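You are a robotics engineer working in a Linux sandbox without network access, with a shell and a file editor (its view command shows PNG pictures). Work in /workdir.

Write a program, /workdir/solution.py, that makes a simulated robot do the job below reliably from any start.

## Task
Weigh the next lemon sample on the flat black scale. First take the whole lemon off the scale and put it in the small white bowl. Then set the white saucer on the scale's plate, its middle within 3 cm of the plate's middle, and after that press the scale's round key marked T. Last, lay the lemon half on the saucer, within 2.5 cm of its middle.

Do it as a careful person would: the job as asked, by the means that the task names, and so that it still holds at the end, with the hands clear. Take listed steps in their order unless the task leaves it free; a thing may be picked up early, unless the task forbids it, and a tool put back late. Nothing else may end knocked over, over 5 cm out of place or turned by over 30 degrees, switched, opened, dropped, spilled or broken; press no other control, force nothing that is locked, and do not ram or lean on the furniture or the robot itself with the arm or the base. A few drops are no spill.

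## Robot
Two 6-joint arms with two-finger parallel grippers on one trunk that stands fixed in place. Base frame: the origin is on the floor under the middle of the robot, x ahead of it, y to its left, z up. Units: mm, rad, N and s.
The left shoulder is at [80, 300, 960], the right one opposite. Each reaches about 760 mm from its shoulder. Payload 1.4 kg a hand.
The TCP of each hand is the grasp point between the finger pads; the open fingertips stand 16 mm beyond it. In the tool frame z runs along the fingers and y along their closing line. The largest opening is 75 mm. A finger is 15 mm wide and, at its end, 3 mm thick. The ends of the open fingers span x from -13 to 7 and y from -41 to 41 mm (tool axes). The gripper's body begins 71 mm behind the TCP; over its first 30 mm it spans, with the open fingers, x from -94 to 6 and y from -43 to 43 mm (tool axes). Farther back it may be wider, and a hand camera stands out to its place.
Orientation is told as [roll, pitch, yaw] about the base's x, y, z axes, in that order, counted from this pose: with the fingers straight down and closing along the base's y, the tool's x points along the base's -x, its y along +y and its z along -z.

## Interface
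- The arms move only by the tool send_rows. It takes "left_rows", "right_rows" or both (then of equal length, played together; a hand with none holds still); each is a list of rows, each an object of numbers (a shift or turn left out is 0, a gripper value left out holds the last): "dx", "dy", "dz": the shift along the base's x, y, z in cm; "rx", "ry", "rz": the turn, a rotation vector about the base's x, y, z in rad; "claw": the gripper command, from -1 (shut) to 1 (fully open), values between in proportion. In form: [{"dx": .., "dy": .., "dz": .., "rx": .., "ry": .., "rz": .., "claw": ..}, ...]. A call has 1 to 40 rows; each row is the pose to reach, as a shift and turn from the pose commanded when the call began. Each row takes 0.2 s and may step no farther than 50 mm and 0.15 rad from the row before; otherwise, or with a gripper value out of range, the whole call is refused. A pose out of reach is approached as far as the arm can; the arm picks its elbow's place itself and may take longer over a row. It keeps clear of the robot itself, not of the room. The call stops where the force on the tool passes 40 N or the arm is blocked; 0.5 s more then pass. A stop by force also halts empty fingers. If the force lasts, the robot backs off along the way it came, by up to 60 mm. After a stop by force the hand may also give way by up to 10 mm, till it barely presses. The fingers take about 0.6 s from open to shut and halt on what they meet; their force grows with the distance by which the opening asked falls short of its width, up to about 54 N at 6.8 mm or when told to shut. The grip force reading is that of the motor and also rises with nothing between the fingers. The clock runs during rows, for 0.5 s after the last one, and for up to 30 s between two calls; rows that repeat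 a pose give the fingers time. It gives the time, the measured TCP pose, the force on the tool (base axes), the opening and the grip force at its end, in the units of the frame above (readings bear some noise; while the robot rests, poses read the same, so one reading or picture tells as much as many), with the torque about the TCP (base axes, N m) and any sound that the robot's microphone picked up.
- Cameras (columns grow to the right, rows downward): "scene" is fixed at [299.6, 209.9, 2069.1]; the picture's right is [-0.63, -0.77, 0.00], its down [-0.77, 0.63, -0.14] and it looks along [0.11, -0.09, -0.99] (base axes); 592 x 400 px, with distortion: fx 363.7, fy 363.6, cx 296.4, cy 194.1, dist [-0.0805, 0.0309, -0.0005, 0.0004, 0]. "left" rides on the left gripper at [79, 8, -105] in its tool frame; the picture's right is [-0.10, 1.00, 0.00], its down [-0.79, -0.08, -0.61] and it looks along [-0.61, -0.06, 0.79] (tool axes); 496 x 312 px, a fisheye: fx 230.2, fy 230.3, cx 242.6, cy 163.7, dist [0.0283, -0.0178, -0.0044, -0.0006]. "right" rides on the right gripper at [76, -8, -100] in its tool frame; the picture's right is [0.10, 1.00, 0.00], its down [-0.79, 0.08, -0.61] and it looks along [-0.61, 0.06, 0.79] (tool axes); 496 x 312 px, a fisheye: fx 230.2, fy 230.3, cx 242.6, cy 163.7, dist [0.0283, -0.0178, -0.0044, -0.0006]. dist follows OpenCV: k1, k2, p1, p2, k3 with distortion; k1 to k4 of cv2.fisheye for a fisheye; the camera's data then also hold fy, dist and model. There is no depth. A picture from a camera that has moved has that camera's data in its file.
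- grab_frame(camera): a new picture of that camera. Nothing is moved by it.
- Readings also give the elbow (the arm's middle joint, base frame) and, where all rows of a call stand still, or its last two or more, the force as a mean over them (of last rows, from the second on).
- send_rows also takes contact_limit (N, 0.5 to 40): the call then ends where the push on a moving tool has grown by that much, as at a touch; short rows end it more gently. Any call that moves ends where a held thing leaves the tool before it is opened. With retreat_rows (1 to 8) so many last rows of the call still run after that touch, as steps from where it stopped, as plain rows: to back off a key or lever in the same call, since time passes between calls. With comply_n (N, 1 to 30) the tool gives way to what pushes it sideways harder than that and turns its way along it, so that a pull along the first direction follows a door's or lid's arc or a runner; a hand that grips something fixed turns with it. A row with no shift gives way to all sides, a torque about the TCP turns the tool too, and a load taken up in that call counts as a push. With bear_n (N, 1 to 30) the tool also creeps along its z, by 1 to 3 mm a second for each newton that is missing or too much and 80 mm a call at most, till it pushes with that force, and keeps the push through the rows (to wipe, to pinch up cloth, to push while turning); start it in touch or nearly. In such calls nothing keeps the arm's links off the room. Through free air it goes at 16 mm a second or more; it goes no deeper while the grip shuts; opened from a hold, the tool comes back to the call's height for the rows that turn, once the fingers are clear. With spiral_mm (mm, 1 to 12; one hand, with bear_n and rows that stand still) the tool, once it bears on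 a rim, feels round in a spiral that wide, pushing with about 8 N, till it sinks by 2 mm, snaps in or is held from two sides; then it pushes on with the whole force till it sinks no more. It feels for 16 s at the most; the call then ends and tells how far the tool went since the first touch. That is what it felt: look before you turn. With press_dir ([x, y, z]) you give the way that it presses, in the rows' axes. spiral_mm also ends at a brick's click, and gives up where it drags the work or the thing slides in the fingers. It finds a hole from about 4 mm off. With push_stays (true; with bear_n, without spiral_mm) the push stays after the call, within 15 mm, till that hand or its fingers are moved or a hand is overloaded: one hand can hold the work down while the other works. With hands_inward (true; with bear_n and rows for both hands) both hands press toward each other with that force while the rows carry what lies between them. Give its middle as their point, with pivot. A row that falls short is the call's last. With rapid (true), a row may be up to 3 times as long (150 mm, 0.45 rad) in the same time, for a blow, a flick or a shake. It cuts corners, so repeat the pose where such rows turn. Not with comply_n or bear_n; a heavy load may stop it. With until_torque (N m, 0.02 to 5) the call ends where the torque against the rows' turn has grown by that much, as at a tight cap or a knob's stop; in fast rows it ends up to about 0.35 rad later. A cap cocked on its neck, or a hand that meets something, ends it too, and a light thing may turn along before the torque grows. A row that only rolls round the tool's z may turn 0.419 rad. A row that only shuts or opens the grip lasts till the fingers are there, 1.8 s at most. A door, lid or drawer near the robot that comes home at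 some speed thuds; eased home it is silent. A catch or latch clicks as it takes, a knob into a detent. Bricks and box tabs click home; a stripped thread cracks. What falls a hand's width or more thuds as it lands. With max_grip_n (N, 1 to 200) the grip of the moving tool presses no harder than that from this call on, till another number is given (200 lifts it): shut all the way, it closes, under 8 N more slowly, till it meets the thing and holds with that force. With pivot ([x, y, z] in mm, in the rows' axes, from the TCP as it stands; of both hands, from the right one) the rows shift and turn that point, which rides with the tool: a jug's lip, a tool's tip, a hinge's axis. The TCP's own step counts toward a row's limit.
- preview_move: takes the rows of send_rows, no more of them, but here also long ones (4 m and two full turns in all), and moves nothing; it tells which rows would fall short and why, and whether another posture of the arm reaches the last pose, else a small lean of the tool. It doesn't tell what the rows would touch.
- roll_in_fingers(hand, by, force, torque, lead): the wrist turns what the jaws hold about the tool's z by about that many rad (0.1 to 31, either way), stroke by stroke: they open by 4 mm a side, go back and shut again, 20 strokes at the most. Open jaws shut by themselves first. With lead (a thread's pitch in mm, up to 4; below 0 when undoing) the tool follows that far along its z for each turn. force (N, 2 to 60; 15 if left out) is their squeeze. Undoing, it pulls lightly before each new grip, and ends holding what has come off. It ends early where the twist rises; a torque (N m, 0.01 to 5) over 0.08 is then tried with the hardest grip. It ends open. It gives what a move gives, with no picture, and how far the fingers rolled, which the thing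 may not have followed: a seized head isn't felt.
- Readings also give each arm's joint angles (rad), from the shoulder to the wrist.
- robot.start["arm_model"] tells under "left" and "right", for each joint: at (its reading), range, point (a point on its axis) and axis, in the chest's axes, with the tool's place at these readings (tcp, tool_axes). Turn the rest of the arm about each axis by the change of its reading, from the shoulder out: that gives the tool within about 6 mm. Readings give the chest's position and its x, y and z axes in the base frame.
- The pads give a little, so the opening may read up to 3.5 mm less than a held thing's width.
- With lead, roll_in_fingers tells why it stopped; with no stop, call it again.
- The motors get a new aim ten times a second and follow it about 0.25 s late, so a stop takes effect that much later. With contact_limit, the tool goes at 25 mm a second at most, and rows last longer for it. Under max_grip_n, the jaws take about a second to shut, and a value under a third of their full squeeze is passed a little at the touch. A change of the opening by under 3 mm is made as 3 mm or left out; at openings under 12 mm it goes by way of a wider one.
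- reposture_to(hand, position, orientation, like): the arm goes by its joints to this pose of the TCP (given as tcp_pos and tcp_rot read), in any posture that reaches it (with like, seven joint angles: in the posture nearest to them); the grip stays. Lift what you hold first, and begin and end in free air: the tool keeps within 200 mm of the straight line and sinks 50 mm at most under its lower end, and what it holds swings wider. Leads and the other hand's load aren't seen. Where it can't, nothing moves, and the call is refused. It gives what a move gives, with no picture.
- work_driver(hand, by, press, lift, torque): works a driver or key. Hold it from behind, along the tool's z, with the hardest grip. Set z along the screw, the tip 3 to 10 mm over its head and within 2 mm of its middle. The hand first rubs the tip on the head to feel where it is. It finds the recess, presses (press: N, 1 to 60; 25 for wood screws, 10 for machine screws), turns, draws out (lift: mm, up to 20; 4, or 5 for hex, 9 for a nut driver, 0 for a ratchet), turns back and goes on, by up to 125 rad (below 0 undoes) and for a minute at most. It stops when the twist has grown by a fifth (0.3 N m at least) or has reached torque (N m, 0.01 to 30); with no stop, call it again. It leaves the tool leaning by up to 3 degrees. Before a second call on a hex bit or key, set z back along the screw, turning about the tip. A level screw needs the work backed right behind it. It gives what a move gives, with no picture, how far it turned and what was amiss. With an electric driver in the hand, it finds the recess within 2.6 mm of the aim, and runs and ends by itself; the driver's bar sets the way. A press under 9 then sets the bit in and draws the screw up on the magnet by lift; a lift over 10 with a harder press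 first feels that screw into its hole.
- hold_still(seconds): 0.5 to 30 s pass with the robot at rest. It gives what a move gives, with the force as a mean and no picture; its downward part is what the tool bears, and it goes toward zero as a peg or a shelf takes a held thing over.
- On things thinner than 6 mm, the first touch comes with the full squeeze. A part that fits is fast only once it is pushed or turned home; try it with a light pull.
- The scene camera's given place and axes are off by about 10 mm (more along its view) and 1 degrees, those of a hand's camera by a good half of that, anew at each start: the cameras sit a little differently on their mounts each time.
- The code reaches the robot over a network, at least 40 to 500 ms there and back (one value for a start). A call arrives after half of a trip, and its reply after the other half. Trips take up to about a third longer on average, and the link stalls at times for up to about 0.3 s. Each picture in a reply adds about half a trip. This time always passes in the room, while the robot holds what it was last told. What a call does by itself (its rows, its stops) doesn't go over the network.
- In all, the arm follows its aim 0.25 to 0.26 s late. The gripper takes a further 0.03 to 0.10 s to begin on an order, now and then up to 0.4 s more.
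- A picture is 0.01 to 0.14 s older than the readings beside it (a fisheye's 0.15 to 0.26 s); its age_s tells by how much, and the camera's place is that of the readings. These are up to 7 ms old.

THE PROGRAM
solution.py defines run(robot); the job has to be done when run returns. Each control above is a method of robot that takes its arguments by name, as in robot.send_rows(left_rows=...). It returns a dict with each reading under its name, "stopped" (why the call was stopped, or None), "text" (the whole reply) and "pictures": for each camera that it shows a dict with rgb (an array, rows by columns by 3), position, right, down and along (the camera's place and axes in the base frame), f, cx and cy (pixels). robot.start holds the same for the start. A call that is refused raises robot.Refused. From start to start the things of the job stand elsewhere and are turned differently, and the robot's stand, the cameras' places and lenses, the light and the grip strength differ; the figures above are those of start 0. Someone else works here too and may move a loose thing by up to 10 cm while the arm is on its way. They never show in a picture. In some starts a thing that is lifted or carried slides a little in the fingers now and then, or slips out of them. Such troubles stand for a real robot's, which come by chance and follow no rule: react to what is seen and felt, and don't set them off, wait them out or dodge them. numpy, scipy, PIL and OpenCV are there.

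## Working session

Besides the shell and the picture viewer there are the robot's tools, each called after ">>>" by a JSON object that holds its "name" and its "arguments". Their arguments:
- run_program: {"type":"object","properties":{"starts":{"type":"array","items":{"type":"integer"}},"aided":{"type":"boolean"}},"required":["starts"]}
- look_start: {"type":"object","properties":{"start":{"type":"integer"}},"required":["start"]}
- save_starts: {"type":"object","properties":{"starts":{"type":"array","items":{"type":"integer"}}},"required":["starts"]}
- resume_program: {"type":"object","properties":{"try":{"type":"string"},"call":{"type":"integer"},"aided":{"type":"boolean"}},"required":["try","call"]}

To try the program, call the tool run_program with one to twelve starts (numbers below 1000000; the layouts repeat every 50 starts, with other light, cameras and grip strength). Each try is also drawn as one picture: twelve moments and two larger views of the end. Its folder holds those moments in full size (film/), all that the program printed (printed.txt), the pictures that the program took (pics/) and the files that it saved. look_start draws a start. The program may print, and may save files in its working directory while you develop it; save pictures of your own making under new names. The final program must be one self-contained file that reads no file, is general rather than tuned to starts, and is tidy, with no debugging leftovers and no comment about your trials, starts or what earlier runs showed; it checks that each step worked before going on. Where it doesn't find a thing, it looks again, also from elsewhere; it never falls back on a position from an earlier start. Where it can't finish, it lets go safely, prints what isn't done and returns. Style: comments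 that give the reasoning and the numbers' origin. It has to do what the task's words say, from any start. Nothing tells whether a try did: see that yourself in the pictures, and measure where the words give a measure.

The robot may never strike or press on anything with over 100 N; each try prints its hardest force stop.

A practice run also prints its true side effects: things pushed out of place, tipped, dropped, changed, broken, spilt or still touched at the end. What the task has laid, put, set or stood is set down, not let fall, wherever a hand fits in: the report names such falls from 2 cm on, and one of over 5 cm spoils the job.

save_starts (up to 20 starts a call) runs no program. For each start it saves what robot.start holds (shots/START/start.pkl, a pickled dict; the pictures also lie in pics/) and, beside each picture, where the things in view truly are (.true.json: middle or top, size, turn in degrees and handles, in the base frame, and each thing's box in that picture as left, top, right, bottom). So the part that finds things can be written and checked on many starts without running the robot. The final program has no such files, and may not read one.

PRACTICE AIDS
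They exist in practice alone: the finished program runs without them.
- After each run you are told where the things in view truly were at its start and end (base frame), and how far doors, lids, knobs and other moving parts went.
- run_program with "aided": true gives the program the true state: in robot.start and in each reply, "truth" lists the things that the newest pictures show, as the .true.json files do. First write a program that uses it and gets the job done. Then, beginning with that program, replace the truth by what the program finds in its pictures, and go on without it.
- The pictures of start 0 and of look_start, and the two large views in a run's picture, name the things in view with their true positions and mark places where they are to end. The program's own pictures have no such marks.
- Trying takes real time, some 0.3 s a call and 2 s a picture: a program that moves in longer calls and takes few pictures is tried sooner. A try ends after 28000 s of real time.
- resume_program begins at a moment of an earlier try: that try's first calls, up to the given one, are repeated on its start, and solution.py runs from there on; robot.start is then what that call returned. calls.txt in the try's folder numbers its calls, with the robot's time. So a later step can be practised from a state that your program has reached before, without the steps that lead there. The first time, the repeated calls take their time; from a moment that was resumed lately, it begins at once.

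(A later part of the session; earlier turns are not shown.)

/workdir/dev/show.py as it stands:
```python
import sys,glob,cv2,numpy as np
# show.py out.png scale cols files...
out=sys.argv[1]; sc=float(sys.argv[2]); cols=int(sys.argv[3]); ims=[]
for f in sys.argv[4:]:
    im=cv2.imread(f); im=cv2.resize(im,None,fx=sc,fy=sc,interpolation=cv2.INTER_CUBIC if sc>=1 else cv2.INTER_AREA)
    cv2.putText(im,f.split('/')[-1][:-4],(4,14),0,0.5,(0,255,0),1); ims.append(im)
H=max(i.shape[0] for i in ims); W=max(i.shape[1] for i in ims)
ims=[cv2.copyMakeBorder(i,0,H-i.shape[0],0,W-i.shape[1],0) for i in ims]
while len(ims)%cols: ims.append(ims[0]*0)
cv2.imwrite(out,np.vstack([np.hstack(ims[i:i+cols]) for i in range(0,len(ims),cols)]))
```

>>> {"name": "run_program", "arguments": {"starts": [10,27,74,2,4,5,7,12], "aided": true}}

```text
start 10: the program ran to its end; ended at 246 s after 111 calls; force stops 0; side effects: none; picture: runs/012_start10/film.png
truly, at the start (base frame, mm): lemon middle [530.0, 41.0, 966.0]; sugar bowl middle [552.0, -301.0, 941.0], turned -104.0 degrees; saucer middle [529.0, 257.0, 930.0], turned -11.0 degrees; kitchen scale pan top [532.0, 50.0, 938.0], turned -90.0 degrees; kitchen scale tare button middle [428.0, -5.0, 939.0], slid to -0.0 (shut 0.0, open 2.0); lemon half middle [488.0, -141.0, 939.0], turned -55.0 degrees; kitchen scale middle [514.0, 50.0, 929.0], turned -90.0 degrees; blender start key middle [616.0, 480.0, 982.0], slid to -0.0 (shut 0.0, open 4.0); soy drink carton middle [522.0, 349.0, 602.0], turned -90.0 degrees; whole milk carton middle [522.0, 237.0, 602.0], turned -89.0 degrees; cold brew bottle middle [523.0, -316.0, 573.0], turned -91.0 degrees; oat drink carton middle [520.0, 461.0, 602.0], turned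 -91.0 degrees; cold brew bottle middle [522.0, -224.0, 573.0], turned -89.0 degrees; oat drink carton middle [520.0, 126.0, 602.0], turned -91.0 degrees; bottle fridge door middle [410.0, -272.0, 490.0], turned to 0.0 degrees (shut 0.0, open 100.0); cold brew bottle middle [523.0, -410.0, 573.0], turned -89.0 degrees
truly, at the end (base frame, mm): lemon middle [543.0, -307.0, 953.0]; sugar bowl middle [550.0, -303.0, 941.0], turned -101.0 degrees; saucer middle [535.0, 49.0, 948.0], turned -16.0 degrees; kitchen scale pan top [532.0, 50.0, 938.0], turned -90.0 degrees; kitchen scale tare button middle [428.0, -5.0, 939.0], slid to -0.0 (shut 0.0, open 2.0); lemon half middle [535.0, 52.0, 963.0], turned -38.0 degrees; kitchen scale middle [514.0, 50.0, 929.0], turned -90.0 degrees; blender start key middle [616.0, 480.0, 982.0], slid to -0.0 (shut 0.0, open 4.0)
truly, parts that move: kitchen scale tare button slides from 0 (shut) to 2 (open) mm: -0 at the start, -0 to 1.6 on the way, -0 at the end; blender start key slides from 0 (shut) to 4 (open) mm: -0 at the start, -0 to -0 on the way, -0 at the end; bottle fridge door turns from 0 (shut) to 100 (open) degrees: 0 at the start, 0 to 0 on the way, 0 at the end; kettle lid turns from 0 (shut) to 82 (open) degrees: -0 at the start, -0 to -0 on the way, -0 at the end; kettle switch turns from 0 (shut) to 14 (open) degrees: 0 at the start, 0 to 0 on the way, 0 at the end
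Setback: the saucer cannot be taken as planned.

start 27: the program ran to its end; ended at 231 s after 102 calls; force stops 0; side effects: none; picture: runs/012_start27/film.png
truly, at the start (base frame, mm): lemon middle [555.0, -9.0, 966.0]; sugar bowl middle [609.0, -220.0, 941.0], turned -90.0 degrees; saucer middle [538.0, 254.0, 930.0], turned 1.0 degrees; kitchen scale pan top [557.0, 0.0, 938.0], turned -90.0 degrees; kitchen scale tare button middle [453.0, -55.0, 939.0], slid to -0.0 (shut 0.0, open 2.0); lemon half middle [462.0, -155.0, 939.0], turned 116.0 degrees; blender start key middle [516.0, 430.0, 982.0], slid to -0.0 (shut 0.0, open 4.0); blender jar middle [613.0, 430.0, 1165.0], turned -90.0 degrees; blender sound hood middle [616.0, 430.0, 1288.0], turned to -0.0 degrees (shut 0.0, open 95.0); spare blender jar middle [608.0, 645.0, 1015.0], turned -90.0 degrees
truly, at the end (base frame, mm): lemon middle [604.0, -224.0, 953.0]; sugar bowl middle [608.0, -222.0, 941.0], turned -89.0 degrees; saucer middle [558.0, -1.0, 948.0], turned -24.0 degrees; kitchen scale pan top [557.0, 0.0, 938.0], turned -90.0 degrees; kitchen scale tare button middle [453.0, -55.0, 939.0], slid to -0.0 (shut 0.0, open 2.0); lemon half middle [556.0, 3.0, 963.0], turned 133.0 degrees; blender start key middle [516.0, 430.0, 982.0], slid to -0.0 (shut 0.0, open 4.0); blender jar middle [613.0, 430.0, 1165.0], turned -90.0 degrees; kitchen scale middle [539.0, 0.0, 929.0], turned -90.0 degrees
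truly, parts that move: kitchen scale tare button slides from 0 (shut) to 2 (open) mm: -0 at the start, -0 to 2 on the way, -0 at the end; blender start key slides from 0 (shut) to 4 (open) mm: -0 at the start, -0 to -0 on the way, -0 at the end; blender sound hood turns from 0 (shut) to 95 (open) degrees: -0 at the start, -0 to -0 on the way, -0 at the end

start 74: the program ran to its end; ended at 214 s after 104 calls; force stops 0; side effects: none; picture: runs/012_start74/film.png
truly, at the start (base frame, mm): lemon middle [540.0, -9.0, 966.0]; sugar bowl middle [602.0, -355.0, 941.0], turned 3.0 degrees; saucer middle [532.0, 217.0, 930.0], turned -149.0 degrees; kitchen scale pan top [542.0, 0.0, 938.0], turned -90.0 degrees; kitchen scale tare button middle [438.0, -55.0, 939.0], slid to -0.0 (shut 0.0, open 2.0); lemon half middle [439.0, -311.0, 939.0], turned -137.0 degrees; blender start key middle [616.0, 430.0, 982.0], slid to -0.0 (shut 0.0, open 4.0); soy drink carton middle [522.0, 299.0, 602.0], turned -90.0 degrees; kitchen scale middle [524.0, 0.0, 929.0], turned -90.0 degrees; oat drink carton middle [520.0, 411.0, 602.0], turned -91.0 degrees; whole milk carton middle [522.0, 187.0, 602.0], turned -89.0 degrees; cold brew bottle middle [522.0, -274.0, 573.0], turned -89.0 degrees; cold brew bottle middle [523.0, -366.0, 573.0], turned -91.0 degrees; bottle fridge door middle [410.0, -322.0, 490.0], turned to 0.0 degrees (shut 0.0, open 100.0); milk fridge door middle [410.0, 298.0, 490.0], turned to 0.0 degrees (shut 0.0, open 100.0); cold brew bottle middle [522.0, -181.0, 573.0], turned -93.0 degrees
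truly, at the end (base frame, mm): lemon middle [597.0, -357.0, 952.0]; sugar bowl middle [601.0, -356.0, 941.0], turned 5.0 degrees; saucer middle [539.0, 5.0, 948.0], turned -171.0 degrees; kitchen scale pan top [542.0, 0.0, 938.0], turned -90.0 degrees; kitchen scale tare button middle [438.0, -55.0, 939.0], slid to -0.0 (shut 0.0, open 2.0); lemon half middle [538.0, 5.0, 963.0], turned -103.0 degrees; blender start key middle [616.0, 430.0, 982.0], slid to -0.0 (shut 0.0, open 4.0); kitchen scale middle [524.0, 0.0, 929.0], turned -90.0 degrees
truly, parts that move: kitchen scale tare button slides from 0 (shut) to 2 (open) mm: -0 at the start, -0 to 2 on the way, -0 at the end; blender start key slides from 0 (shut) to 4 (open) mm: -0 at the start, -0 to -0 on the way, -0 at the end; bottle fridge door turns from 0 (shut) to 100 (open) degrees: 0 at the start, 0 to 0 on the way, 0 at the end; milk fridge door turns from 0 (shut) to 100 (open) degrees: 0 at the start, 0 to 0 on the way, 0 at the end; kettle lid turns from 0 (shut) to 82 (open) degrees: -0 at the start, -0 to -0 on the way, -0 at the end; kettle switch turns from 0 (shut) to 14 (open) degrees: 0 at the start, 0 to 0 on the way, 0 at the end

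start 2: the program ran to its end; ended at 217 s after 94 calls; force stops 0; side effects: none; picture: runs/012_start2/film.png
truly, at the start (base frame, mm): lemon middle [630.0, -59.0, 966.0]; sugar bowl middle [569.0, -246.0, 941.0], turned -174.0 degrees; saucer middle [491.0, 313.0, 930.0], turned -158.0 degrees; kitchen scale pan top [632.0, -50.0, 938.0], turned -90.0 degrees; kitchen scale tare button middle [528.0, -105.0, 939.0], slid to -0.0 (shut 0.0, open 2.0); lemon half middle [534.0, -360.0, 939.0], turned 45.0 degrees; blender start key middle [566.0, 380.0, 982.0], slid to -0.0 (shut 0.0, open 4.0); blender jar middle [663.0, 380.0, 1165.0], turned -90.0 degrees; blender sound hood middle [666.0, 380.0, 1288.0], turned to -0.0 degrees (shut 0.0, open 95.0)
truly, at the end (base frame, mm): lemon middle [564.0, -243.0, 952.0]; sugar bowl middle [569.0, -246.0, 941.0], turned -174.0 degrees; saucer middle [633.0, -50.0, 948.0], turned 169.0 degrees; kitchen scale pan top [632.0, -50.0, 938.0], turned -90.0 degrees; kitchen scale tare button middle [528.0, -105.0, 939.0], slid to -0.0 (shut 0.0, open 2.0); lemon half middle [627.0, -50.0, 963.0], turned 88.0 degrees; blender start key middle [566.0, 380.0, 982.0], slid to -0.0 (shut 0.0, open 4.0); blender jar middle [663.0, 380.0, 1165.0], turned -90.0 degrees; kitchen scale middle [614.0, -50.0, 929.0], turned -90.0 degrees
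truly, parts that move: kitchen scale tare button slides from 0 (shut) to 2 (open) mm: -0 at the start, -0 to 2 on the way, -0 at the end; blender start key slides from 0 (shut) to 4 (open) mm: -0 at the start, -0 to -0 on the way, -0 at the end; blender sound hood turns from 0 (shut) to 95 (open) degrees: -0 at the start, -0 to -0 on the way, -0 at the end

start 4: the program ran to its end; ended at 235 s after 111 calls; force stops 0; side effects: none; picture: runs/012_start4/film.png
truly, at the start (base frame, mm): lemon middle [655.0, -109.0, 966.0]; sugar bowl middle [660.0, -280.0, 941.0], turned 175.0 degrees; saucer middle [541.0, 202.0, 930.0], turned -84.0 degrees; kitchen scale pan top [657.0, -100.0, 938.0], turned -90.0 degrees; kitchen scale tare button middle [553.0, -155.0, 939.0], slid to -0.0 (shut 0.0, open 2.0); lemon half middle [496.0, -338.0, 939.0], turned 105.0 degrees; blender start key middle [616.0, 330.0, 982.0], slid to -0.0 (shut 0.0, open 4.0); oat drink carton middle [520.0, 311.0, 602.0], turned -91.0 degrees; soy drink carton middle [522.0, 199.0, 602.0], turned -90.0 degrees; whole milk carton middle [523.0, 423.0, 602.0], turned -90.0 degrees; kitchen scale middle [639.0, -100.0, 929.0], turned -90.0 degrees; cold brew bottle middle [522.0, -281.0, 573.0], turned -93.0 degrees; cold brew bottle middle [522.0, -374.0, 573.0], turned -89.0 degrees; cold brew bottle middle [521.0, -188.0, 573.0], turned -89.0 degrees; milk fridge door middle [410.0, 198.0, 490.0], turned to 0.0 degrees (shut 0.0, open 100.0); whole milk carton middle [522.0, 87.0, 602.0], turned -89.0 degrees
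truly, at the end (base frame, mm): lemon middle [655.0, -277.0, 952.0]; sugar bowl middle [658.0, -280.0, 941.0], turned 173.0 degrees; saucer middle [656.0, -102.0, 948.0], turned -112.0 degrees; kitchen scale pan top [657.0, -100.0, 938.0], turned -90.0 degrees; kitchen scale tare button middle [553.0, -155.0, 939.0], slid to -0.0 (shut 0.0, open 2.0); lemon half middle [655.0, -102.0, 963.0], turned 100.0 degrees; blender start key middle [616.0, 330.0, 982.0], slid to -0.0 (shut 0.0, open 4.0); kitchen scale middle [639.0, -100.0, 929.0], turned -90.0 degrees
truly, parts that move: kitchen scale tare button slides from 0 (shut) to 2 (open) mm: -0 at the start, -0 to 2 on the way, -0 at the end; blender start key slides from 0 (shut) to 4 (open) mm: -0 at the start, -0 to -0 on the way, -0 at the end; milk fridge door turns from 0 (shut) to 100 (open) degrees: 0 at the start, 0 to 0 on the way, 0 at the end; bottle fridge door turns from 0 (shut) to 100 (open) degrees: 0 at the start, 0 to 0 on the way, 0 at the end; blender sound hood turns from 0 (shut) to 95 (open) degrees: -0 at the start, -0 to -0 on the way, -0 at the end

start 5: the program ran to its end; ended at 240 s after 102 calls; force stops 0; side effects: none; picture: runs/012_start5/film.png
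truly, at the start (base frame, mm): lemon middle [627.0, -9.0, 966.0]; sugar bowl middle [615.0, -218.0, 941.0], turned -119.0 degrees; saucer middle [529.0, 251.0, 930.0], turned 144.0 degrees; kitchen scale pan top [629.0, 0.0, 938.0], turned -90.0 degrees; kitchen scale tare button middle [525.0, -55.0, 939.0], slid to -0.0 (shut 0.0, open 2.0); lemon half middle [434.0, -127.0, 939.0], turned 176.0 degrees; blender start key middle [616.0, 430.0, 982.0], slid to -0.0 (shut 0.0, open 4.0); soy drink carton middle [522.0, 299.0, 602.0], turned -90.0 degrees; oat drink carton middle [520.0, 411.0, 602.0], turned -91.0 degrees; whole milk carton middle [522.0, 187.0, 602.0], turned -89.0 degrees; cold brew bottle middle [522.0, -274.0, 573.0], turned -89.0 degrees; cold brew bottle middle [523.0, -366.0, 573.0], turned -91.0 degrees; bottle fridge door middle [410.0, -322.0, 490.0], turned to 0.0 degrees (shut 0.0, open 100.0); milk fridge door middle [410.0, 298.0, 490.0], turned to 0.0 degrees (shut 0.0, open 100.0); cold brew bottle middle [522.0, -181.0, 573.0], turned -93.0 degrees; cold brew bottle middle [523.0, -460.0, 573.0], turned -89.0 degrees
truly, at the end (base frame, mm): lemon middle [609.0, -221.0, 953.0]; sugar bowl middle [614.0, -219.0, 941.0], turned -118.0 degrees; saucer middle [628.0, 1.0, 948.0], turned 114.0 degrees; kitchen scale pan top [629.0, 0.0, 938.0], turned -90.0 degrees; kitchen scale tare button middle [525.0, -55.0, 939.0], slid to -0.0 (shut 0.0, open 2.0); lemon half middle [624.0, 1.0, 963.0], turned 179.0 degrees; blender start key middle [616.0, 430.0, 982.0], slid to -0.0 (shut 0.0, open 4.0)
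truly, parts that move: kitchen scale tare button slides from 0 (shut) to 2 (open) mm: -0 at the start, -0 to 2 on the way, -0 at the end; blender start key slides from 0 (shut) to 4 (open) mm: -0 at the start, -0 to -0 on the way, -0 at the end; bottle fridge door turns from 0 (shut) to 100 (open) degrees: 0 at the start, 0 to 0 on the way, 0 at the end; milk fridge door turns from 0 (shut) to 100 (open) degrees: 0 at the start, 0 to 0 on the way, 0 at the end; blender sound hood turns from 0 (shut) to 95 (open) degrees: -0 at the start, -0 to -0 on the way, -0 at the end

start 7: the program ran to its end; ended at 218 s after 101 calls; force stops 0; side effects: none; picture: runs/012_start7/film.png
truly, at the start (base frame, mm): lemon middle [538.0, 41.0, 966.0]; sugar bowl middle [538.0, -281.0, 941.0], turned 106.0 degrees; saucer middle [463.0, 251.0, 930.0], turned -168.0 degrees; kitchen scale pan top [540.0, 50.0, 938.0], turned -90.0 degrees; kitchen scale tare button middle [436.0, -5.0, 939.0], slid to -0.0 (shut 0.0, open 2.0); lemon half middle [455.0, -116.0, 939.0], turned 24.0 degrees; kitchen scale middle [522.0, 50.0, 929.0], turned -90.0 degrees; whole milk carton middle [522.0, 237.0, 602.0], turned -89.0 degrees; soy drink carton middle [522.0, 349.0, 602.0], turned -90.0 degrees; oat drink carton middle [520.0, 126.0, 602.0], turned -91.0 degrees; cold brew bottle middle [523.0, -316.0, 573.0], turned -91.0 degrees; cold brew bottle middle [522.0, -224.0, 573.0], turned -89.0 degrees; blender start key middle [616.0, 480.0, 982.0], slid to -0.0 (shut 0.0, open 4.0); bottle fridge door middle [410.0, -272.0, 490.0], turned to 0.0 degrees (shut 0.0, open 100.0); cold brew bottle middle [523.0, -410.0, 573.0], turned -89.0 degrees; milk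 fridge door middle [410.0, 348.0, 490.0], turned to 0.0 degrees (shut 0.0, open 100.0)
truly, at the end (base frame, mm): lemon middle [534.0, -283.0, 953.0]; sugar bowl middle [538.0, -281.0, 941.0], turned 106.0 degrees; saucer middle [538.0, 49.0, 948.0], turned -178.0 degrees; kitchen scale pan top [540.0, 50.0, 938.0], turned -90.0 degrees; kitchen scale tare button middle [436.0, -5.0, 939.0], slid to -0.0 (shut 0.0, open 2.0); lemon half middle [537.0, 50.0, 963.0], turned 50.0 degrees; kitchen scale middle [522.0, 50.0, 929.0], turned -90.0 degrees; blender start key middle [616.0, 480.0, 982.0], slid to -0.0 (shut 0.0, open 4.0)
truly, parts that move: kitchen scale tare button slides from 0 (shut) to 2 (open) mm: -0 at the start, -0 to 2 on the way, -0 at the end; blender start key slides from 0 (shut) to 4 (open) mm: -0 at the start, -0 to -0 on the way, -0 at the end; bottle fridge door turns from 0 (shut) to 100 (open) degrees: 0 at the start, 0 to 0 on the way, 0 at the end; milk fridge door turns from 0 (shut) to 100 (open) degrees: 0 at the start, 0 to 0 on the way, 0 at the end; kettle lid turns from 0 (shut) to 82 (open) degrees: -0 at the start, -0 to -0 on the way, -0 at the end

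start 12: the program ran to its end; ended at 233 s after 102 calls; force stops 0; side effects: none; picture: runs/012_start12/film.png
truly, at the start (base frame, mm): lemon middle [554.0, -9.0, 966.0]; sugar bowl middle [653.0, -347.0, 941.0], turned 124.0 degrees; saucer middle [483.0, 358.0, 930.0], turned 39.0 degrees; kitchen scale pan top [556.0, 0.0, 938.0], turned -90.0 degrees; kitchen scale tare button middle [452.0, -55.0, 939.0], slid to -0.0 (shut 0.0, open 2.0); lemon half middle [489.0, -240.0, 939.0], turned -104.0 degrees; blender start key middle [616.0, 430.0, 982.0], slid to -0.0 (shut 0.0, open 4.0); soy drink carton middle [522.0, 299.0, 602.0], turned -90.0 degrees; kitchen scale middle [538.0, 0.0, 929.0], turned -90.0 degrees; oat drink carton middle [520.0, 411.0, 602.0], turned -91.0 degrees; whole milk carton middle [522.0, 187.0, 602.0], turned -89.0 degrees; cold brew bottle middle [522.0, -274.0, 573.0], turned -89.0 degrees; cold brew bottle middle [523.0, -366.0, 573.0], turned -91.0 degrees; milk fridge door middle [410.0, 298.0, 490.0], turned to 0.0 degrees (shut 0.0, open 100.0); bottle fridge door middle [410.0, -322.0, 490.0], turned to 0.0 degrees (shut 0.0, open 100.0); cold brew bottle middle [522.0, -181.0, 573.0], turned -93.0 degrees
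truly, at the end (base frame, mm): lemon middle [649.0, -347.0, 952.0]; sugar bowl middle [653.0, -347.0, 941.0], turned 124.0 degrees; saucer middle [559.0, -4.0, 948.0], turned 2.0 degrees; kitchen scale pan top [556.0, 0.0, 938.0], turned -90.0 degrees; kitchen scale tare button middle [452.0, -55.0, 939.0], slid to -0.0 (shut 0.0, open 2.0); lemon half middle [560.0, -3.0, 963.0], turned -87.0 degrees; blender start key middle [616.0, 430.0, 982.0], slid to -0.0 (shut 0.0, open 4.0); kitchen scale middle [538.0, 0.0, 929.0], turned -90.0 degrees
truly, parts that move: kitchen scale tare button slides from 0 (shut) to 2 (open) mm: -0 at the start, -0 to 2 on the way, -0 at the end; blender start key slides from 0 (shut) to 4 (open) mm: -0 at the start, -0 to -0 on the way, -0 at the end; milk fridge door turns from 0 (shut) to 100 (open) degrees: 0 at the start, 0 to 0 on the way, 0 at the end; bottle fridge door turns from 0 (shut) to 100 (open) degrees: 0 at the start, 0 to 0 on the way, 0 at the end; kettle lid turns from 0 (shut) to 82 (open) degrees: -0 at the start, -0 to -0 on the way, -0 at the end; kettle switch turns from 0 (shut) to 14 (open) degrees: 0 at the start, 0 to 0 on the way, 0 at the end
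```

```bash
cd /workdir; cut -c1-230 runs/012_start10/trace.txt | grep -v "in hand" | head -150
```

```text
[  0.0] PREPARE  
[  0.0]   search scene saucer True [515.8 247.3 928.4]
[  0.0]   search scene bowl True [ 541.3 -303.2  934.4]
[  0.0]   search scene lemon True [517.1  35.7 963.4]
[  0.0]   search scene half True [ 477.5 -145.2  932.3]
[  0.0]   search scene scale False 
[  0.0]   view 0 scene saucer:s(100,100)[-13.1  -9.3   1.1] bowl:s(100,100)[-10.6  -0.7  11.6] lemon:s(100,96)[-12.9  -5.3  -3.2] half:s(100,100)[-10.6  -4.1  12.3]
[  8.9]   glide left [ 307.3  299.5 1010. ] err [ 0.   0.1 -1. ] [-0. -0.  0.] F [-2.6, -0.7, -1.1]
[ 11.5]   travel left [ 260.  300. 1040.] err [0.1 0.5 1.5]
[ 16.9]   glide right [ 302.4 -302.4 1010. ] err [-0.9 -0.4 -1. ] [ 0.1  0.2 -0.1] F [-4.0, -0.7, -2.5]
[ 19.5]   travel right [ 260. -300. 1040.] err [0.9 1.7 2. ]
[ 23.8]   travel left [ 337.   139.8 1115. ] err [-0.2 -0.2 -3.1]
[ 23.8]   calibrate left True support 1.00 [0.1 5.4 7.7]
[ 23.8]   view 1 left saucer:s(100,100)[-6.  -7.9 -1.1] bowl:s(100,88)[-7.6  1.3 12.7] lemon:s(100,93)[-6.8 -4.9  2.5] half:s(100,100)[-6.5 -2.5  7.6]
[ 28.2]   travel left [ 260.  300. 1040.] err [ 1.5 -1.3  1.1]
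[ 32.6]   travel right [ 319.  -112.1 1115. ] err [ 1.3 -0.1 -4.9]
[ 32.6]   calibrate right True support 0.97 [-0.3  5.7  6.7]
[ 32.6]   view 2 right saucer:s(100,100)[-4.7 -5.9 -0.5] bowl:s(38,100)[-5.4  1.7  9.6] lemon:s(100,77)[-5.3 -3.1  2. ] half:s(46,100)[-4.6 -1.1  6.7]
[ 37.7]   travel right [ 260. -300. 1040.] err [-0.2 -0.3  1.9]
[ 37.7] SURVEY  
[ 37.7]   search scene scale False 
[ 37.7]   view 3 scene saucer:s(100,100)[-4.9 -6.2 -1.2] bowl:s(100,100)[-5.6  2.1 10.3] lemon:s(100,98)[-5.6 -3.4  1.9] half:s(100,100)[-4.8 -1.1  7.1]
[ 37.7]   search left scale True [425.9  55.5 938. ]
[ 37.7]   view 4 left scale:s(100,98)[-1.   5.5  0. ]
[ 37.7] PICK RIGHT LEMON c0.4 [524.6  36.2 965.5] tilt45 side29 roll-50 bend0.61
[ 51.0]   travel right [ 506.6  -24.8 1029.2] err [-1.   0.2  1.1]
[ 51.0]   view 5 right saucer:s(71,98)[-4.1 -4.6 -0.5] bowl:h lemon:s(100,95)[-3.9 -1.6  1.5] half:h scale:U(100,77)[-1.3  5.8  0. ]
[ 54.0]   glide right [517.1   7.4 997.9] err [-0.4 -0.1  1.4] [0.1 0.1 0.3] F [-5.6, -3.0, -1.7]
[ 54.0]   view 6 right saucer:h(23,100) bowl:h lemon:s(100,91)[-3.1  0.1  0.7] half:h scale:s(100,100)[-3.2  3.   0. ]
[ 56.4]   glide right [523.5  27.4 978.1] err [ 0.7 -0.4  1.9] [ 0.3 -0.4 -0.3] F [-3.8, -2.5, -1.4]
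[ 56.4]   view 7 right saucer:h bowl:h lemon:s(100,89)[-2.8  1.1  0.4] half:h scale:s(100,98)[-2.8  2.3  0. ]
[ 58.6]   glide right [527.3  40.7 965. ] err [-1.1  0.5  0.6] [-0.1  0.1  0.4] F [-5.1, -4.0, -1.7]
[ 58.6]   view 8 right saucer:h bowl:h lemon:s(100,77)[-2.8  2.4 -0.1] half:h scale:s(100,89)[-2.4  1.5  0. ]
[ 61.3]   fingers right 0 -> 52.2 force 22.3
[ 65.9]   glide right [ 527.7   43.2 1013.1] err [-1.2 -0.1  1.9] [ 0.1 -0.   0.1] F [4.0, 1.8, -1.5]
[ 65.9]   view 9 right saucer:s(62,83)[-3.2 -2.2 -0.6] bowl:h half:h scale:s(100,100)[-2.2  0.8  0. ] lemon:s(59,64)[-0.8  4.4 -0.8]
[ 65.9] PUT RIGHT LEMON 
[ 65.9]   plan put c1.8 [ 544.3 -294.4  961.7] tilt30 side-8 roll14 bend0.90 
[ 76.6]   travel right [ 544.3 -294.4 1011.7] err [0.9 0.9 5.5]
[ 76.6]   view 10 right saucer:h bowl:s(86,94)[-4.5  2.4  2.9] half:s(34,100)[-3.   0.8  2. ] scale:h lemon:s(55,81)[0.7 1.7 0.3]
[ 76.6]   plan put c1.6 [ 544.1 -297.9  960.7] tilt30 side-9 roll13 bend0.93 
[ 78.6]   glide right [ 544.1 -297.9 1010.7] err [-0.4 -0.5 -1.1] [-0.2 -0.1 -0.1] F [1.3, 1.1, -1.5]
[ 78.6]   view 11 right saucer:h bowl:s(80,98)[-4.5  2.3  2.7] half:s(32,100)[-2.9  0.6  1.8] scale:h lemon:s(55,74)[0.6 1.9 0.8]
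[ 78.6]   plan put c1.7 [ 544.1 -298.1  960.6] tilt30 side-9 roll13 bend0.94 
[ 81.4]   glide right [ 544.1 -298.1  970.6] err [-0.1 -0.1 -1.5] [0.2 0.5 0.3] F [5.4, 0.4, 0.6]
[ 81.4]   view 12 right saucer:h bowl:s(68,100)[-3.8  2.   2.6] half:h(29,100) scale:h lemon:s(39,77)[ 0.3  2.  -0.4]
[ 81.4]   plan put c1.8 [ 544.3 -298.8  961.1] tilt30 side-9 roll13 bend0.93 
[ 81.4] LET_GO RIGHT LEMON 
[ 85.4]   fingers right 66 -> 66.1 force 0.0
[ 88.5]   glide right [ 526.5 -294.5 1015.1] err [1.2 0.4 0.4] [ 0.2  0.  -0.3] F [-0.3, -0.5, -2.3]
[ 93.0]   travel right [ 260. -300. 1040.] err [-0.5 -0.1  1.8]
[ 93.0] SURVEY  
[ 93.0]   view 13 scene saucer:s(100,100)[-2.2 -1.6 -1.1] bowl:s(100,100)[-1.3  4.7  2.4] lemon:s(100,98)[0.5 5.  1. ] half:s(100,100)[-1.   2.5  1.5] scale:s(100,95)[-0.  -0.2  0.1]
[ 93.0] PICK LEFT SAUCER c0.4 [457.4 273.4 941.7] tilt66 side-4 roll94 bend2.49
[101.5]   travel left [377.2 291.8 978.3] err [0.4 0.8 2.5]
[101.5]   view 14 left saucer:U(100,9)[-76.3  30.2  -0.9] bowl:h half:h scale:s(55,97)[ 0.7 -0.2  0.1] lemon:h
[105.3]   glide left [418.1 282.3 960. ] err [-1.9  0.6 -1.8] [ 0.3  0.3 -0.1] F [-3.0, 1.3, 0.6]
[105.3]   view 15 left saucer:U(93,0)[-76.3  30.2  -0.9] bowl:h half:h scale:h lemon:h
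[107.8]   glide left [442.1 276.8 949. ] err [ 0.   0.3 -0.2] [ 0.1 -0.1 -0.2] F [-3.5, 1.6, -0.6]
[107.8] SETBACK the saucer cannot be taken as planned
[107.8]   view 16 left saucer:U(91,0)[-76.3  30.2  -0.9] bowl:h half:h scale:h lemon:h
[107.8] RECOVER  
[109.4]   fingers left 25 -> 24.4 force 0.0
[113.0]   glide left [397.4 287.4 968.4] err [ 2.4 -0.4  6. ] [-0.4 -1.   0.1] F [2.6, -1.1, 0.4]
[121.2]   travel left [ 260.  300. 1040.] err [ 0.6 -1.  -3.2]
[121.2] SURVEY  
[121.2]   search scene saucer True [601.6 223.6 920. ]
[121.2]   view 17 scene saucer:s(100,100)[-2.4 -1.3 -0. ] bowl:s(93,100)[-1.   4.6  2.9] lemon:s(100,98)[ 0.7  4.6 -0.3] half:s(100,100)[-0.6  2.5  1.8] scale:s(100,93)[ 0.6 -0.2  0.1]
[121.2] PICK LEFT SAUCER c0.3 [529.9 222.3 942.8] tilt66 side5 roll-90 bend2.17
[129.5]   travel left [447.7 223.1 979.4] err [0.5 2.4 0.6]
[129.5]   view 18 left bowl:h half:h scale:h lemon:h saucer:s(100,100)[-2.4 -1.5  0.1]
[132.4]   glide left [488.6 222.5 960.9] err [-1.3 -0.3 -0. ] [-0.   0.3 -0.2] F [-2.9, 0.4, 1.3]
[132.4]   view 19 left bowl:h half:h scale:h lemon:h saucer:s(93,100)[-2.7 -0.5  0.1]
[134.8]   glide left [513.  223.2 950. ] err [ 0.4 -0.7  2.1] [-0.2 -0.3  0. ] F [-3.0, 0.1, 0.8]
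[134.8]   view 20 left bowl:h half:h scale:h lemon:h saucer:s(91,98)[-2.7  0.2  0.1]
[136.9]   glide left [529.5 223.8 942.6] err [0.6 0.3 0. ] [ 0.  -0.3 -0.3] F [-2.7, 0.6, 1.4]
[136.9]   view 21 left bowl:h half:h scale:h lemon:h saucer:s(89,100)[-2.7  0.3  0.1]
[138.7]   fingers left 0 -> 1.2 force 52.7
[144.2]   glide left [529.6 223.9 962.8] err [-0.9 -0.6 -1.4] [ 0.2  0.6 -0. ] F [3.7, -0.2, -2.9]
[144.2]   view 22 left bowl:h half:h scale:h lemon:h saucer:s(71,100)[-3.1 -0.5  2.3]
[144.2] PUT LEFT SAUCER 
[144.2]   plan put c0.4 [461.2  54.  956.1] tilt69 side30 roll-101 bend2.19 
[148.4]   travel left [461.2  54.  978.1] err [-1.6 -0.6 -0. ]
[148.4]   view 23 left bowl:h half:h scale:s(100,100)[ 0.7 -0.4  0. ] lemon:h saucer:s(71,100)[-2.3 -1.3  2.4]
[148.4]   plan put c0.3 [461.9  54.4 958.1] tilt68 side30 roll-102 bend2.17 
[150.2]   glide left [461.9  54.4 980.1] err [ 0.3 -1.1  1.5] [-0.2 -0.5 -0.1] F [-0.7, 1.8, -3.2]
[150.2]   view 24 left bowl:h half:h scale:s(100,100)[ 1.  -0.1  0. ] lemon:h saucer:s(71,100)[-2.9 -0.6  2.5]
[150.2]   plan put c0.3 [462.4  55.  958.2] tilt68 side30 roll-102 bend2.17 
[152.2]   glide left [462.4  55.  968.2] err [ 1.1 -0.3  2. ] [-0.5  0.1  0.2] F [-1.6, -1.0, 0.0]
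[152.2]   view 25 left bowl:h half:h scale:s(100,100)[1.3 0.8 0.1] lemon:h saucer:s(71,100)[-2.   1.7  2.1]
[152.2]   plan put c0.3 [462.7  56.2 957.9] tilt68 side30 roll-102 bend2.18 
[152.2] LET_GO LEFT SAUCER 
[156.3]   fingers left 18 -> 18.3 force 0.1
[159.5]   glide left [406.9  60.7 979.4] err [0.4 0.4 2.1] [-0.3 -0.4  0.5] F [3.2, -2.7, -0.6]
[167.3]   travel left [ 260.  300. 1040.] err [-0.5 -0.7 -2.7]
[167.3] SURVEY  
[167.3]   view 26 scene saucer:s(100,100)[-1.2  0.1 -0. ] bowl:s(95,100)[-1.4  5.   2.7] lemon:s(100,98)[ 0.3  4.7 -1.7] half:s(100,100)[-1.3  2.9  1.7] scale:s(100,95)[0.3 0.2 0.1]
[167.3] TARE  
[173.2]   travel left [ 429.3   -5.7 1002.8] err [1.1 2.8 5.1]
[173.2]   view 27 left bowl:s(70,77)[-1.6  4.7  2.4] half:s(100,100)[-1.4  2.9  1.5] scale:s(100,100)[-0.1 -0.7  0. ] lemon:s(34,100)[0.3 4.9 0.1] saucer:s(100,100)[-0.8  0.   0.1]
[173.2]      width 48.0
[175.5]   glide left [428.9  -6.6 982.8] err [-1.1  0.1  2.5] [ 0.1 -0.1  0.1] F [-2.3, 3.1, -1.4]
[175.5]   view 28 left bowl:h(27,73) half:s(75,100)[-1.5  3.   1.5] scale:s(100,100)[-0.1 -0.9 -0. ] lemon:h(27,100) saucer:s(100,100)[-0.8  0.   0.2]
[175.5]      width 48.0
[179.5]   glide left [428.9  -6.7 965.7] err [ 0.2 -0.3 -0. ] [ 0.  -0.1  0.2] F [-1.1, 1.1, -2.4]
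[182.2]   !! None ['heard: click']
[182.2]   pressed F [2.9, -3.0, 5.4] tip-key [ 0.3 -0.3 -1.6]
[187.4]   text width 28.0
[187.4]   view 29 left scale:s(100,100)[ 0.  -0.9 -0. ]
[187.4]      width 28.0
[193.4]   travel left [ 260.  300. 1040.] err [0.8 1.2 2.4]
[193.4] SURVEY  
[193.4]   view 30 scene saucer:s(100,100)[-1.  -0.   0.2] bowl:s(95,100)[-1.6  4.8  2.5] lemon:s(100,98)[0.2 4.9 0.1] half:s(100,100)[-1.3  3.   1.6] scale:s(100,96)[ 0.4 -0.1 -0. ]
[193.4] PICK LEFT HALF c0.0 [ 482.8 -133.9  941.7] tilt42 side1 roll1 bend0.64
[200.2]   travel left [ 440.8  -90.8 1008.6] err [-0.8 -0.5 -0.2]
[200.2]   view 31 left bowl:s(46,100)[-1.9  4.6  2.7] half:s(100,100)[-0.7  2.8  1.8] scale:h lemon:h(27,100) saucer:s(54,100)[-0.8 -0.   0.2]
[203.1]   glide left [ 462.3 -112.5  975.3] err [0.1 1.  2.1] [-0.1 -0.1  0.2] F [-3.2, 2.7, -1.1]
[203.1]   view 32 left bowl:s(46,88)[-1.9  4.6  2.7] half:s(100,100)[0.1 3.1 1.6] scale:h lemon:h(25,64) saucer:s(39,100)[-0.8  0.1  0.2]
[205.6]   glide left [ 475.7 -125.1  955. ] err [ 0.5 -1.5 -0.1] [-0.2 -0.  -0.1] F [-3.6, 3.6, -0.8]
[205.6]   view 33 left bowl:h(27,67) half:s(100,100)[0.9 2.9 1.4] scale:h lemon:h(25,71) saucer:h
[211.7]   glide left [ 484.8 -134.   941.6] err [ 1.1  1.5 -2.7] [ 0.2 -0.  -0. ] F [3.4, -4.5, -1.1]
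[211.7]   view 34 left bowl:h half:s(100,98)[1.8 2.5 1.4] scale:h lemon:h saucer:h
[217.8]   glide left [ 485.7 -134.4  941.5] err [ 2.4  1.6 -3.2] [-0.  -0.2  0.4] F [3.9, -5.8, 1.3]
[222.1]   fingers left 0 -> 52.5 force 15.4
[224.5]   glide left [ 486.8 -130.9  966.5] err [ 0.   0.1 -1. ] [ 0.2  0.  -0.1] F [-3.4, 2.8, -1.4]
[224.5]   view 35 left bowl:h(20,64) scale:h lemon:h saucer:h half:s(75,74)[ 1.  -0.2  0.6]
[224.5] PUT LEFT HALF 
[224.5]   plan put c0.5 [529.6  52.9 963.5] tilt39 side0 roll2 bend1.06 
[228.9]   travel left [529.6  52.9 991.5] err [-2.  -2.1 -4.8]
[228.9]   view 36 left bowl:U(41,43)[-1.9  4.5  2.6] scale:s(59,100)[ 0.3 -0.1 -0. ] lemon:s(39,100)[0.3 4.8 0.2] saucer:s(80,100)[0.1 0.4 0.2] half:s(75,95)[-0.1  0.3 -0.4]
[228.9]   plan put c0.4 [529.4  53.8 963.8] tilt39 side1 roll1 bend1.07 
[231.5]   glide left [529.4  53.8 991.8] err [ 1.9 -0.2  4. ] [-0.3 -0.7  0.5] F [-1.6, 1.5, -3.1]
[231.5]   view 37 left bowl:s(54,67)[-1.9  4.5  2.6] scale:s(48,100)[ 0.3 -0.2 -0. ] lemon:s(39,100)[0.4 4.9 0.5] saucer:s(84,100)[0.4 0.3 0.2] half:s(71,95)[-0.2 -0.6 -0.7]
[231.5]   plan put c0.4 [528.9  54.1 963.8] tilt39 side1 roll1 bend1.07 
[233.7]   glide left [528.9  54.1 973.8] err [-0.9  1.1  0. ] [-0.   0.4 -0.4] F [1.9, -0.3, -0.2]
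[233.7]   view 38 left bowl:U(46,62)[-1.9  4.5  2.5] scale:s(77,100)[ 0.3 -0.1 -0. ] lemon:s(38,100)[0.4 4.9 0.3] saucer:s(79,100)[0.4 0.7 0.3] half:s(75,95)[ 0.5  0.3 -0.7]
[233.7]   plan put c0.4 [528.5  54.6 963.8] tilt39 side1 roll1 bend1.08 
[233.7] LET_GO LEFT HALF 
[237.6]   fingers left 68 -> 68.4 force 0.0
[240.9]   glide left [ 508.    64.3 1018.9] err [ 0.2  0.  -3.5] [ 0.1  0.2 -0. ] F [0.9, -0.1, -2.1]
[246.2]   travel left [ 260.  300. 1040.] err [ 0.5 -0.2  2.3]
[246.2] SURVEY  
[246.2]   view 39 scene saucer:s(100,100)[-0.5 -0.5  0.3] bowl:s(95,100)[-1.6  4.   2.7] lemon:s(100,98)[0.4 4.2 0.4] half:s(100,100)[-1.8 -0.4 -1. ] scale:s(100,91)[ 0.6 -0.5 -0. ]
```

```bash
cd /workdir; for r in runs/012_*; do echo == $r; grep -E "pressed|text width|!!|SETBACK" $r/trace.txt | cut -c1-260; done
```

```text
== runs/012_start10
[107.8] SETBACK the saucer cannot be taken as planned
[182.2]   !! None ['heard: click']
[182.2]   pressed F [2.9, -3.0, 5.4] tip-key [ 0.3 -0.3 -1.6]
[187.4]   text width 28.0
== runs/012_start12
[179.2]   !! None ['heard: click']
[179.2]   pressed F [4.4, 2.7, 5.7] tip-key [-0.1 -0.5 -2.4]
[183.9]   text width 28.0
== runs/012_start2
[153.0]   !! None ['heard: click']
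[153.0]   pressed F [5.7, 2.5, 5.8] tip-key [-0.4  0.4 -2.6]
[157.9]   text width 28.0
== runs/012_start27
[164.8]   !! None ['heard: click']
[164.8]   pressed F [5.2, 2.8, 4.6] tip-key [ 0.   1.6 -3.4]
[169.7]   text width 28.0
== runs/012_start4
[176.9]   !! None ['heard: click']
[176.9]   pressed F [4.9, 1.0, 3.8] tip-key [-0.6 -0.2 -1.8]
[181.9]   text width 28.0
== runs/012_start5
[179.7]   !! None ['heard: click']
[179.7]   pressed F [4.7, 2.0, 5.5] tip-key [ 0.6  0.5 -1.5]
[185.2]   text width 28.0
== runs/012_start7
[164.9]   !! None ['heard: click']
[164.9]   pressed F [5.9, -3.9, 6.0] tip-key [-0.1 -0.8 -1.9]
[169.3]   text width 29.0
== runs/012_start74
[163.7]   !! None ['heard: click']
[163.7]   pressed F [4.4, 4.2, 6.4] tip-key [ 0.3 -1.1 -0.8]
[168.1]   text width 29.0
```

```bash
cd /workdir; python3 - <<'P'
import re,glob
for f in sorted(glob.glob('runs/01[012]*/trace.txt')):
    tag=''
    for l in open(f):
        m=re.match(r'\[ *[\d.]+\] ([A-Z_]+ .*)',l)
        if m and not l.split()[2].startswith('SETBACK'): tag=m.group(1)[:20]
        for m in re.finditer(r'(\w+):([UM])\((\d+),(\d+)\)(\[[^\]]*\])?',l):
            need = ('PICK' in tag and m.group(1).upper() in tag) or ('PUT' in tag and {'LEMON':'bowl','SAUCER':'scale','HALF':'saucer'}.get(tag.split()[-1])==m.group(1)) or ('TARE' in tag and m.group(1)=='scale') or 'SURVEY' in tag
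            if need: print(f.split('/')[1],tag,'|',l.split('view')[1][:10],m.group(0))
P
```

```text
010_start1 PICK RIGHT LEMON c1. |  7 right s lemon:U(100,48)[-15.1   3.3  -1.8]
010_start1 PUT RIGHT LEMON  |  11 right  bowl:U(73,66)[-15.    2.5   0.3]Traceback (most recent call last):
  File "<stdin>", line 6, in <module>
IndexError: list index out of range
```

```bash
cd /workdir; dev/ann.sh 012_start10 1 3 14 15 16 17 18 19; cat dev/ann.sh; cat dev/snap.py; cat dev/t_snap.py
```

```text
#!/bin/bash
# ann.sh run scale cols ids...
r=$(ls -d /workdir/runs/$1* | head -1); sc=$2; c=$3; shift 3
python3 /workdir/dev/show.py /workdir/v/a.png $sc $c $(for i in "$@"; do printf "$r/ann_%03d.jpg " $i; done)
exec(open('/workdir/dev/lib.py').read())
def snaps(*pre):
    for p in pre:
        for d in sorted(glob.glob('/workdir/runs/'+p+'*')):
            if not os.path.exists(d+'/snaps.pkl'): continue
            for s in pickle.load(open(d+'/snaps.pkl','rb')):
                s['run']=os.path.basename(d); yield s
def world_of(s):
    W=World.__new__(World); W.__dict__.update(pickle.loads(s['world'])); return W
def view_of(s):
    W=world_of(s); return W,W.new_view(s['camera'],s['picture'])
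exec(open('/workdir/dev/snap.py').read())
import collections
_fo=fit_outline
def fit_outline(*a):
    global FIT; FIT=_fo(*a); return FIT
C=collections.Counter()
for s in snaps(*sys.argv[1:]):
    if s['camera']=='scene': continue
    for n in s['res']:
        W,v=view_of(s)
        if n not in W.anchor: continue
        FIT=None; p0=W.place(n); pose=within(W.camera(v.camera),W.pose(n))
        f=W.filled(v,W.mask_for(v,n,pose),n,pose) if unit(pose[0])[2]>.4 else 0
        r=W.track(v,n); C[n,r]+=1
        if r=='missing' or r!=s['res'][n] or np.linalg.norm(W.place(n)-p0)>3: print(s['run'],s['i'],s['tag'],n,s['res'][n],'->',r,'(%.0f,%.0f)'%(100*FIT.seen,100*FIT.support) if FIT else '','fill %.2f'%f,W.place(n)-p0)
print(sorted(C.items()))
```

```bash
cd /workdir; python3 - <<'P'
import re,glob
for f in sorted(glob.glob('runs/01[012]*/trace.txt')):
    tag=''
    for l in open(f):
        m=re.match(r'\[ *[\d.]+\] ([A-Z_]{3,} .*)',l)
        if m and 'SETBACK' not in l: tag=' '.join(m.group(1).split()[:3])
        for m in re.finditer(r'(\w+):([UM])\((\d+),(\d+)\)(\[[^\]]*\])?',l):
            need = ('PICK' in tag and m.group(1).upper() in tag) or ('PUT' in tag and {'LEMON':'bowl','SAUCER':'scale','HALF':'saucer'}.get(tag.split()[-1])==m.group(1)) or ('TARE' in tag and m.group(1)=='scale') or 'SURVEY' in tag
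            if need or int(m.group(4))<35: print('NEED' if need else '    ',f.split('/')[1],tag,'|',l.split('view')[1][:10],m.group(0))
P
```

```text
NEED 010_start1 PICK RIGHT LEMON |  7 right s lemon:U(100,48)[-15.1   3.3  -1.8]
NEED 010_start1 PUT RIGHT LEMON |  11 right  bowl:U(73,66)[-15.    2.5   0.3]
     010_start1 PICK RIGHT HALF |  26 right  bowl:U(61,32)[-15.1   5.   -1. ]
NEED 010_start28 PICK RIGHT LEMON |  6 right s lemon:U(100,61)[7.2 5.1 0. ]
NEED 010_start28 PICK RIGHT LEMON |  7 right s lemon:U(100,61)[7.2 5.1 0. ]
NEED 010_start35 PICK RIGHT LEMON |  6 right s lemon:U(100,61)[-1.7  9.5 -0.6]
NEED 010_start35 PICK RIGHT LEMON |  7 right s lemon:U(100,62)[-1.6  9.5 -0.5]
     010_start35 PICK RIGHT HALF |  27 right  bowl:M(75,31)[1.4 8.9 0.4]
     010_start35 PICK RIGHT HALF |  28 right  bowl:M(75,19)[1.4 8.9 0.5]
     010_start35 PICK RIGHT HALF |  29 right  bowl:M(75,29)[1.4 8.9 0.5]
     010_start35 PICK RIGHT HALF |  30 right  bowl:M(75,19)[1.4 8.9 0.4]
NEED 010_start35 PICK LEFT HALF |  32 left b half:M(100,2)[-29.6  88.9   0. ]
NEED 010_start42 PICK RIGHT LEMON |  7 right s lemon:U(89,60)[ 3.2 12.1 -1.7]
     010_start42 PICK LEFT HALF |  28 left b bowl:M(68,29)[5.7 9.8 0.3]
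     010_start42 PICK LEFT HALF |  29 left b bowl:M(64,14)[5.7 9.9 0.3]
NEED 010_start49 PICK RIGHT LEMON |  6 right s lemon:U(100,61)[ 6.4  0.5 -0.1]
NEED 010_start49 PICK RIGHT LEMON |  7 right s lemon:U(100,54)[ 6.4  0.5 -0. ]
NEED 010_start49 PUT RIGHT LEMON |  11 right  bowl:U(75,33)[ 3.6 -1.4  2.2]
     010_start49 PICK LEFT HALF |  26 left b bowl:M(50,32)[ 4.1 -1.9  0.4]
     010_start49 PICK LEFT HALF |  27 left b bowl:M(61,24)[ 4.1 -1.7  0.4]
     010_start49 PICK LEFT HALF |  28 left b bowl:M(55,32)[ 4.1 -1.6  0.4]
     010_start49 PICK LEFT HALF |  29 left b bowl:M(48,11)[ 4.1 -1.6  0.4]
     010_start49 PICK LEFT HALF |  30 left b bowl:U(59,30)[ 4.1 -1.4  0.4]
     010_start49 PUT LEFT HALF |  31 left b bowl:M(43,29)[ 4.2 -1.4  0.3]
NEED 010_start6 PUT RIGHT LEMON |  11 right  bowl:U(73,63)[2.5 3.1 0.2]
NEED 011_start15 PICK RIGHT HALF |  26 right  half:M(100,0)[56.5 71.   3.7]
NEED 011_start24 PICK RIGHT LEMON |  9 right s lemon:U(68,66)[ 2.7  7.1 -0.5]
NEED 011_start24 SURVEY |  13 scene  scale:U(100,36)[1.8 9.1 0. ]
NEED 011_start24 SURVEY |  23 scene  scale:U(100,36)[2.3 8.7 0. ]
     011_start24 TARE |  25 right  saucer:U(68,8)[33.1  7.3 -0. ]
     011_start24 TARE |  26 right  saucer:U(55,3)[33.1  7.3 -0. ]
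     011_start24 TARE |  28 right  saucer:U(61,3)[32.1  6.3 -0. ]
     011_start24 TARE |  29 right  saucer:U(55,3)[32.1  6.3 -0. ]
NEED 011_start24 SURVEY |  40 scene  scale:U(100,36)[-0.6  6.8  0.1]
NEED 011_start24 SURVEY |  45 scene  scale:U(100,36)[3.4 5.6 0.2]
NEED 011_start24 SURVEY |  55 scene  scale:U(100,36)[4.2 5.3 0.2]
NEED 011_start27 SURVEY |  12 scene  scale:U(75,60)[   3.3 -182.    -0. ]
NEED 011_start27 SURVEY |  22 scene  scale:U(100,59)[ 8.5 -1.5  0. ]
NEED 011_start27 SURVEY |  29 scene  scale:U(100,61)[ -0.4 158.3   0. ]
NEED 011_start27 SURVEY |  34 scene  scale:U(100,34)[ 5.2 -1.6 -0.1]
NEED 011_start27 SURVEY |  44 scene  scale:U(100,48)[ 5.4 -1.9 -0.1]
NEED 011_start44 PICK RIGHT LEMON |  7 right s lemon:U(100,55)[-6.6  5.5 -0.4]
     011_start44 PICK RIGHT HALF |  27 right  bowl:M(64,33)[-3.2  5.6  0.7]
     011_start44 PICK RIGHT HALF |  28 right  bowl:M(52,24)[-3.2  5.6  0.8]
     011_start44 PICK RIGHT HALF |  30 right  bowl:U(57,22)[-3.2  5.7  0.9]
NEED 012_start10 PICK LEFT SAUCER |  14 left s saucer:U(100,9)[-76.3  30.2  -0.9]
NEED 012_start10 PICK LEFT SAUCER |  15 left s saucer:U(93,0)[-76.3  30.2  -0.9]
NEED 012_start10 PICK LEFT SAUCER |  16 left s saucer:U(91,0)[-76.3  30.2  -0.9]
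NEED 012_start12 PICK RIGHT LEMON |  7 right s lemon:U(100,59)[-1.   1.8 -0.4]
NEED 012_start12 PICK RIGHT LEMON |  8 right s lemon:U(62,51)[0.9 0.5 1.4]
     012_start2 PICK RIGHT HALF |  28 right  bowl:M(75,21)[-1.8 -1.4  1.7]
     012_start2 PICK RIGHT HALF |  29 right  bowl:M(77,19)[-1.8 -1.4  1.7]
NEED 012_start27 SURVEY |  13 scene  scale:U(100,50)[2.2 1.3 0. ]
NEED 012_start27 SURVEY |  23 scene  scale:U(100,54)[3.3 0.3 0.1]
NEED 012_start27 SURVEY |  28 scene  scale:U(100,54)[ 3.2 -0.6 -0. ]
NEED 012_start27 SURVEY |  38 scene  scale:U(100,55)[ 3.4 -0.2 -0. ]
     012_start5 PICK RIGHT HALF |  28 right  bowl:U(71,15)[ 0.7 -3.5  1.3]
     012_start5 PICK RIGHT HALF |  29 right  bowl:U(64,19)[ 0.7 -3.5  1.4]
NEED 012_start74 SURVEY |  13 scene  scale:U(100,41)[-2.7  7.7  0. ]
NEED 012_start74 SURVEY |  23 scene  scale:U(100,41)[-1.6  5.3  0. ]
NEED 012_start74 SURVEY |  28 scene  scale:U(100,41)[-0.6  3.4 -0. ]
NEED 012_start74 SURVEY |  38 scene  scale:U(100,41)[0.5 4.  0.1]
```

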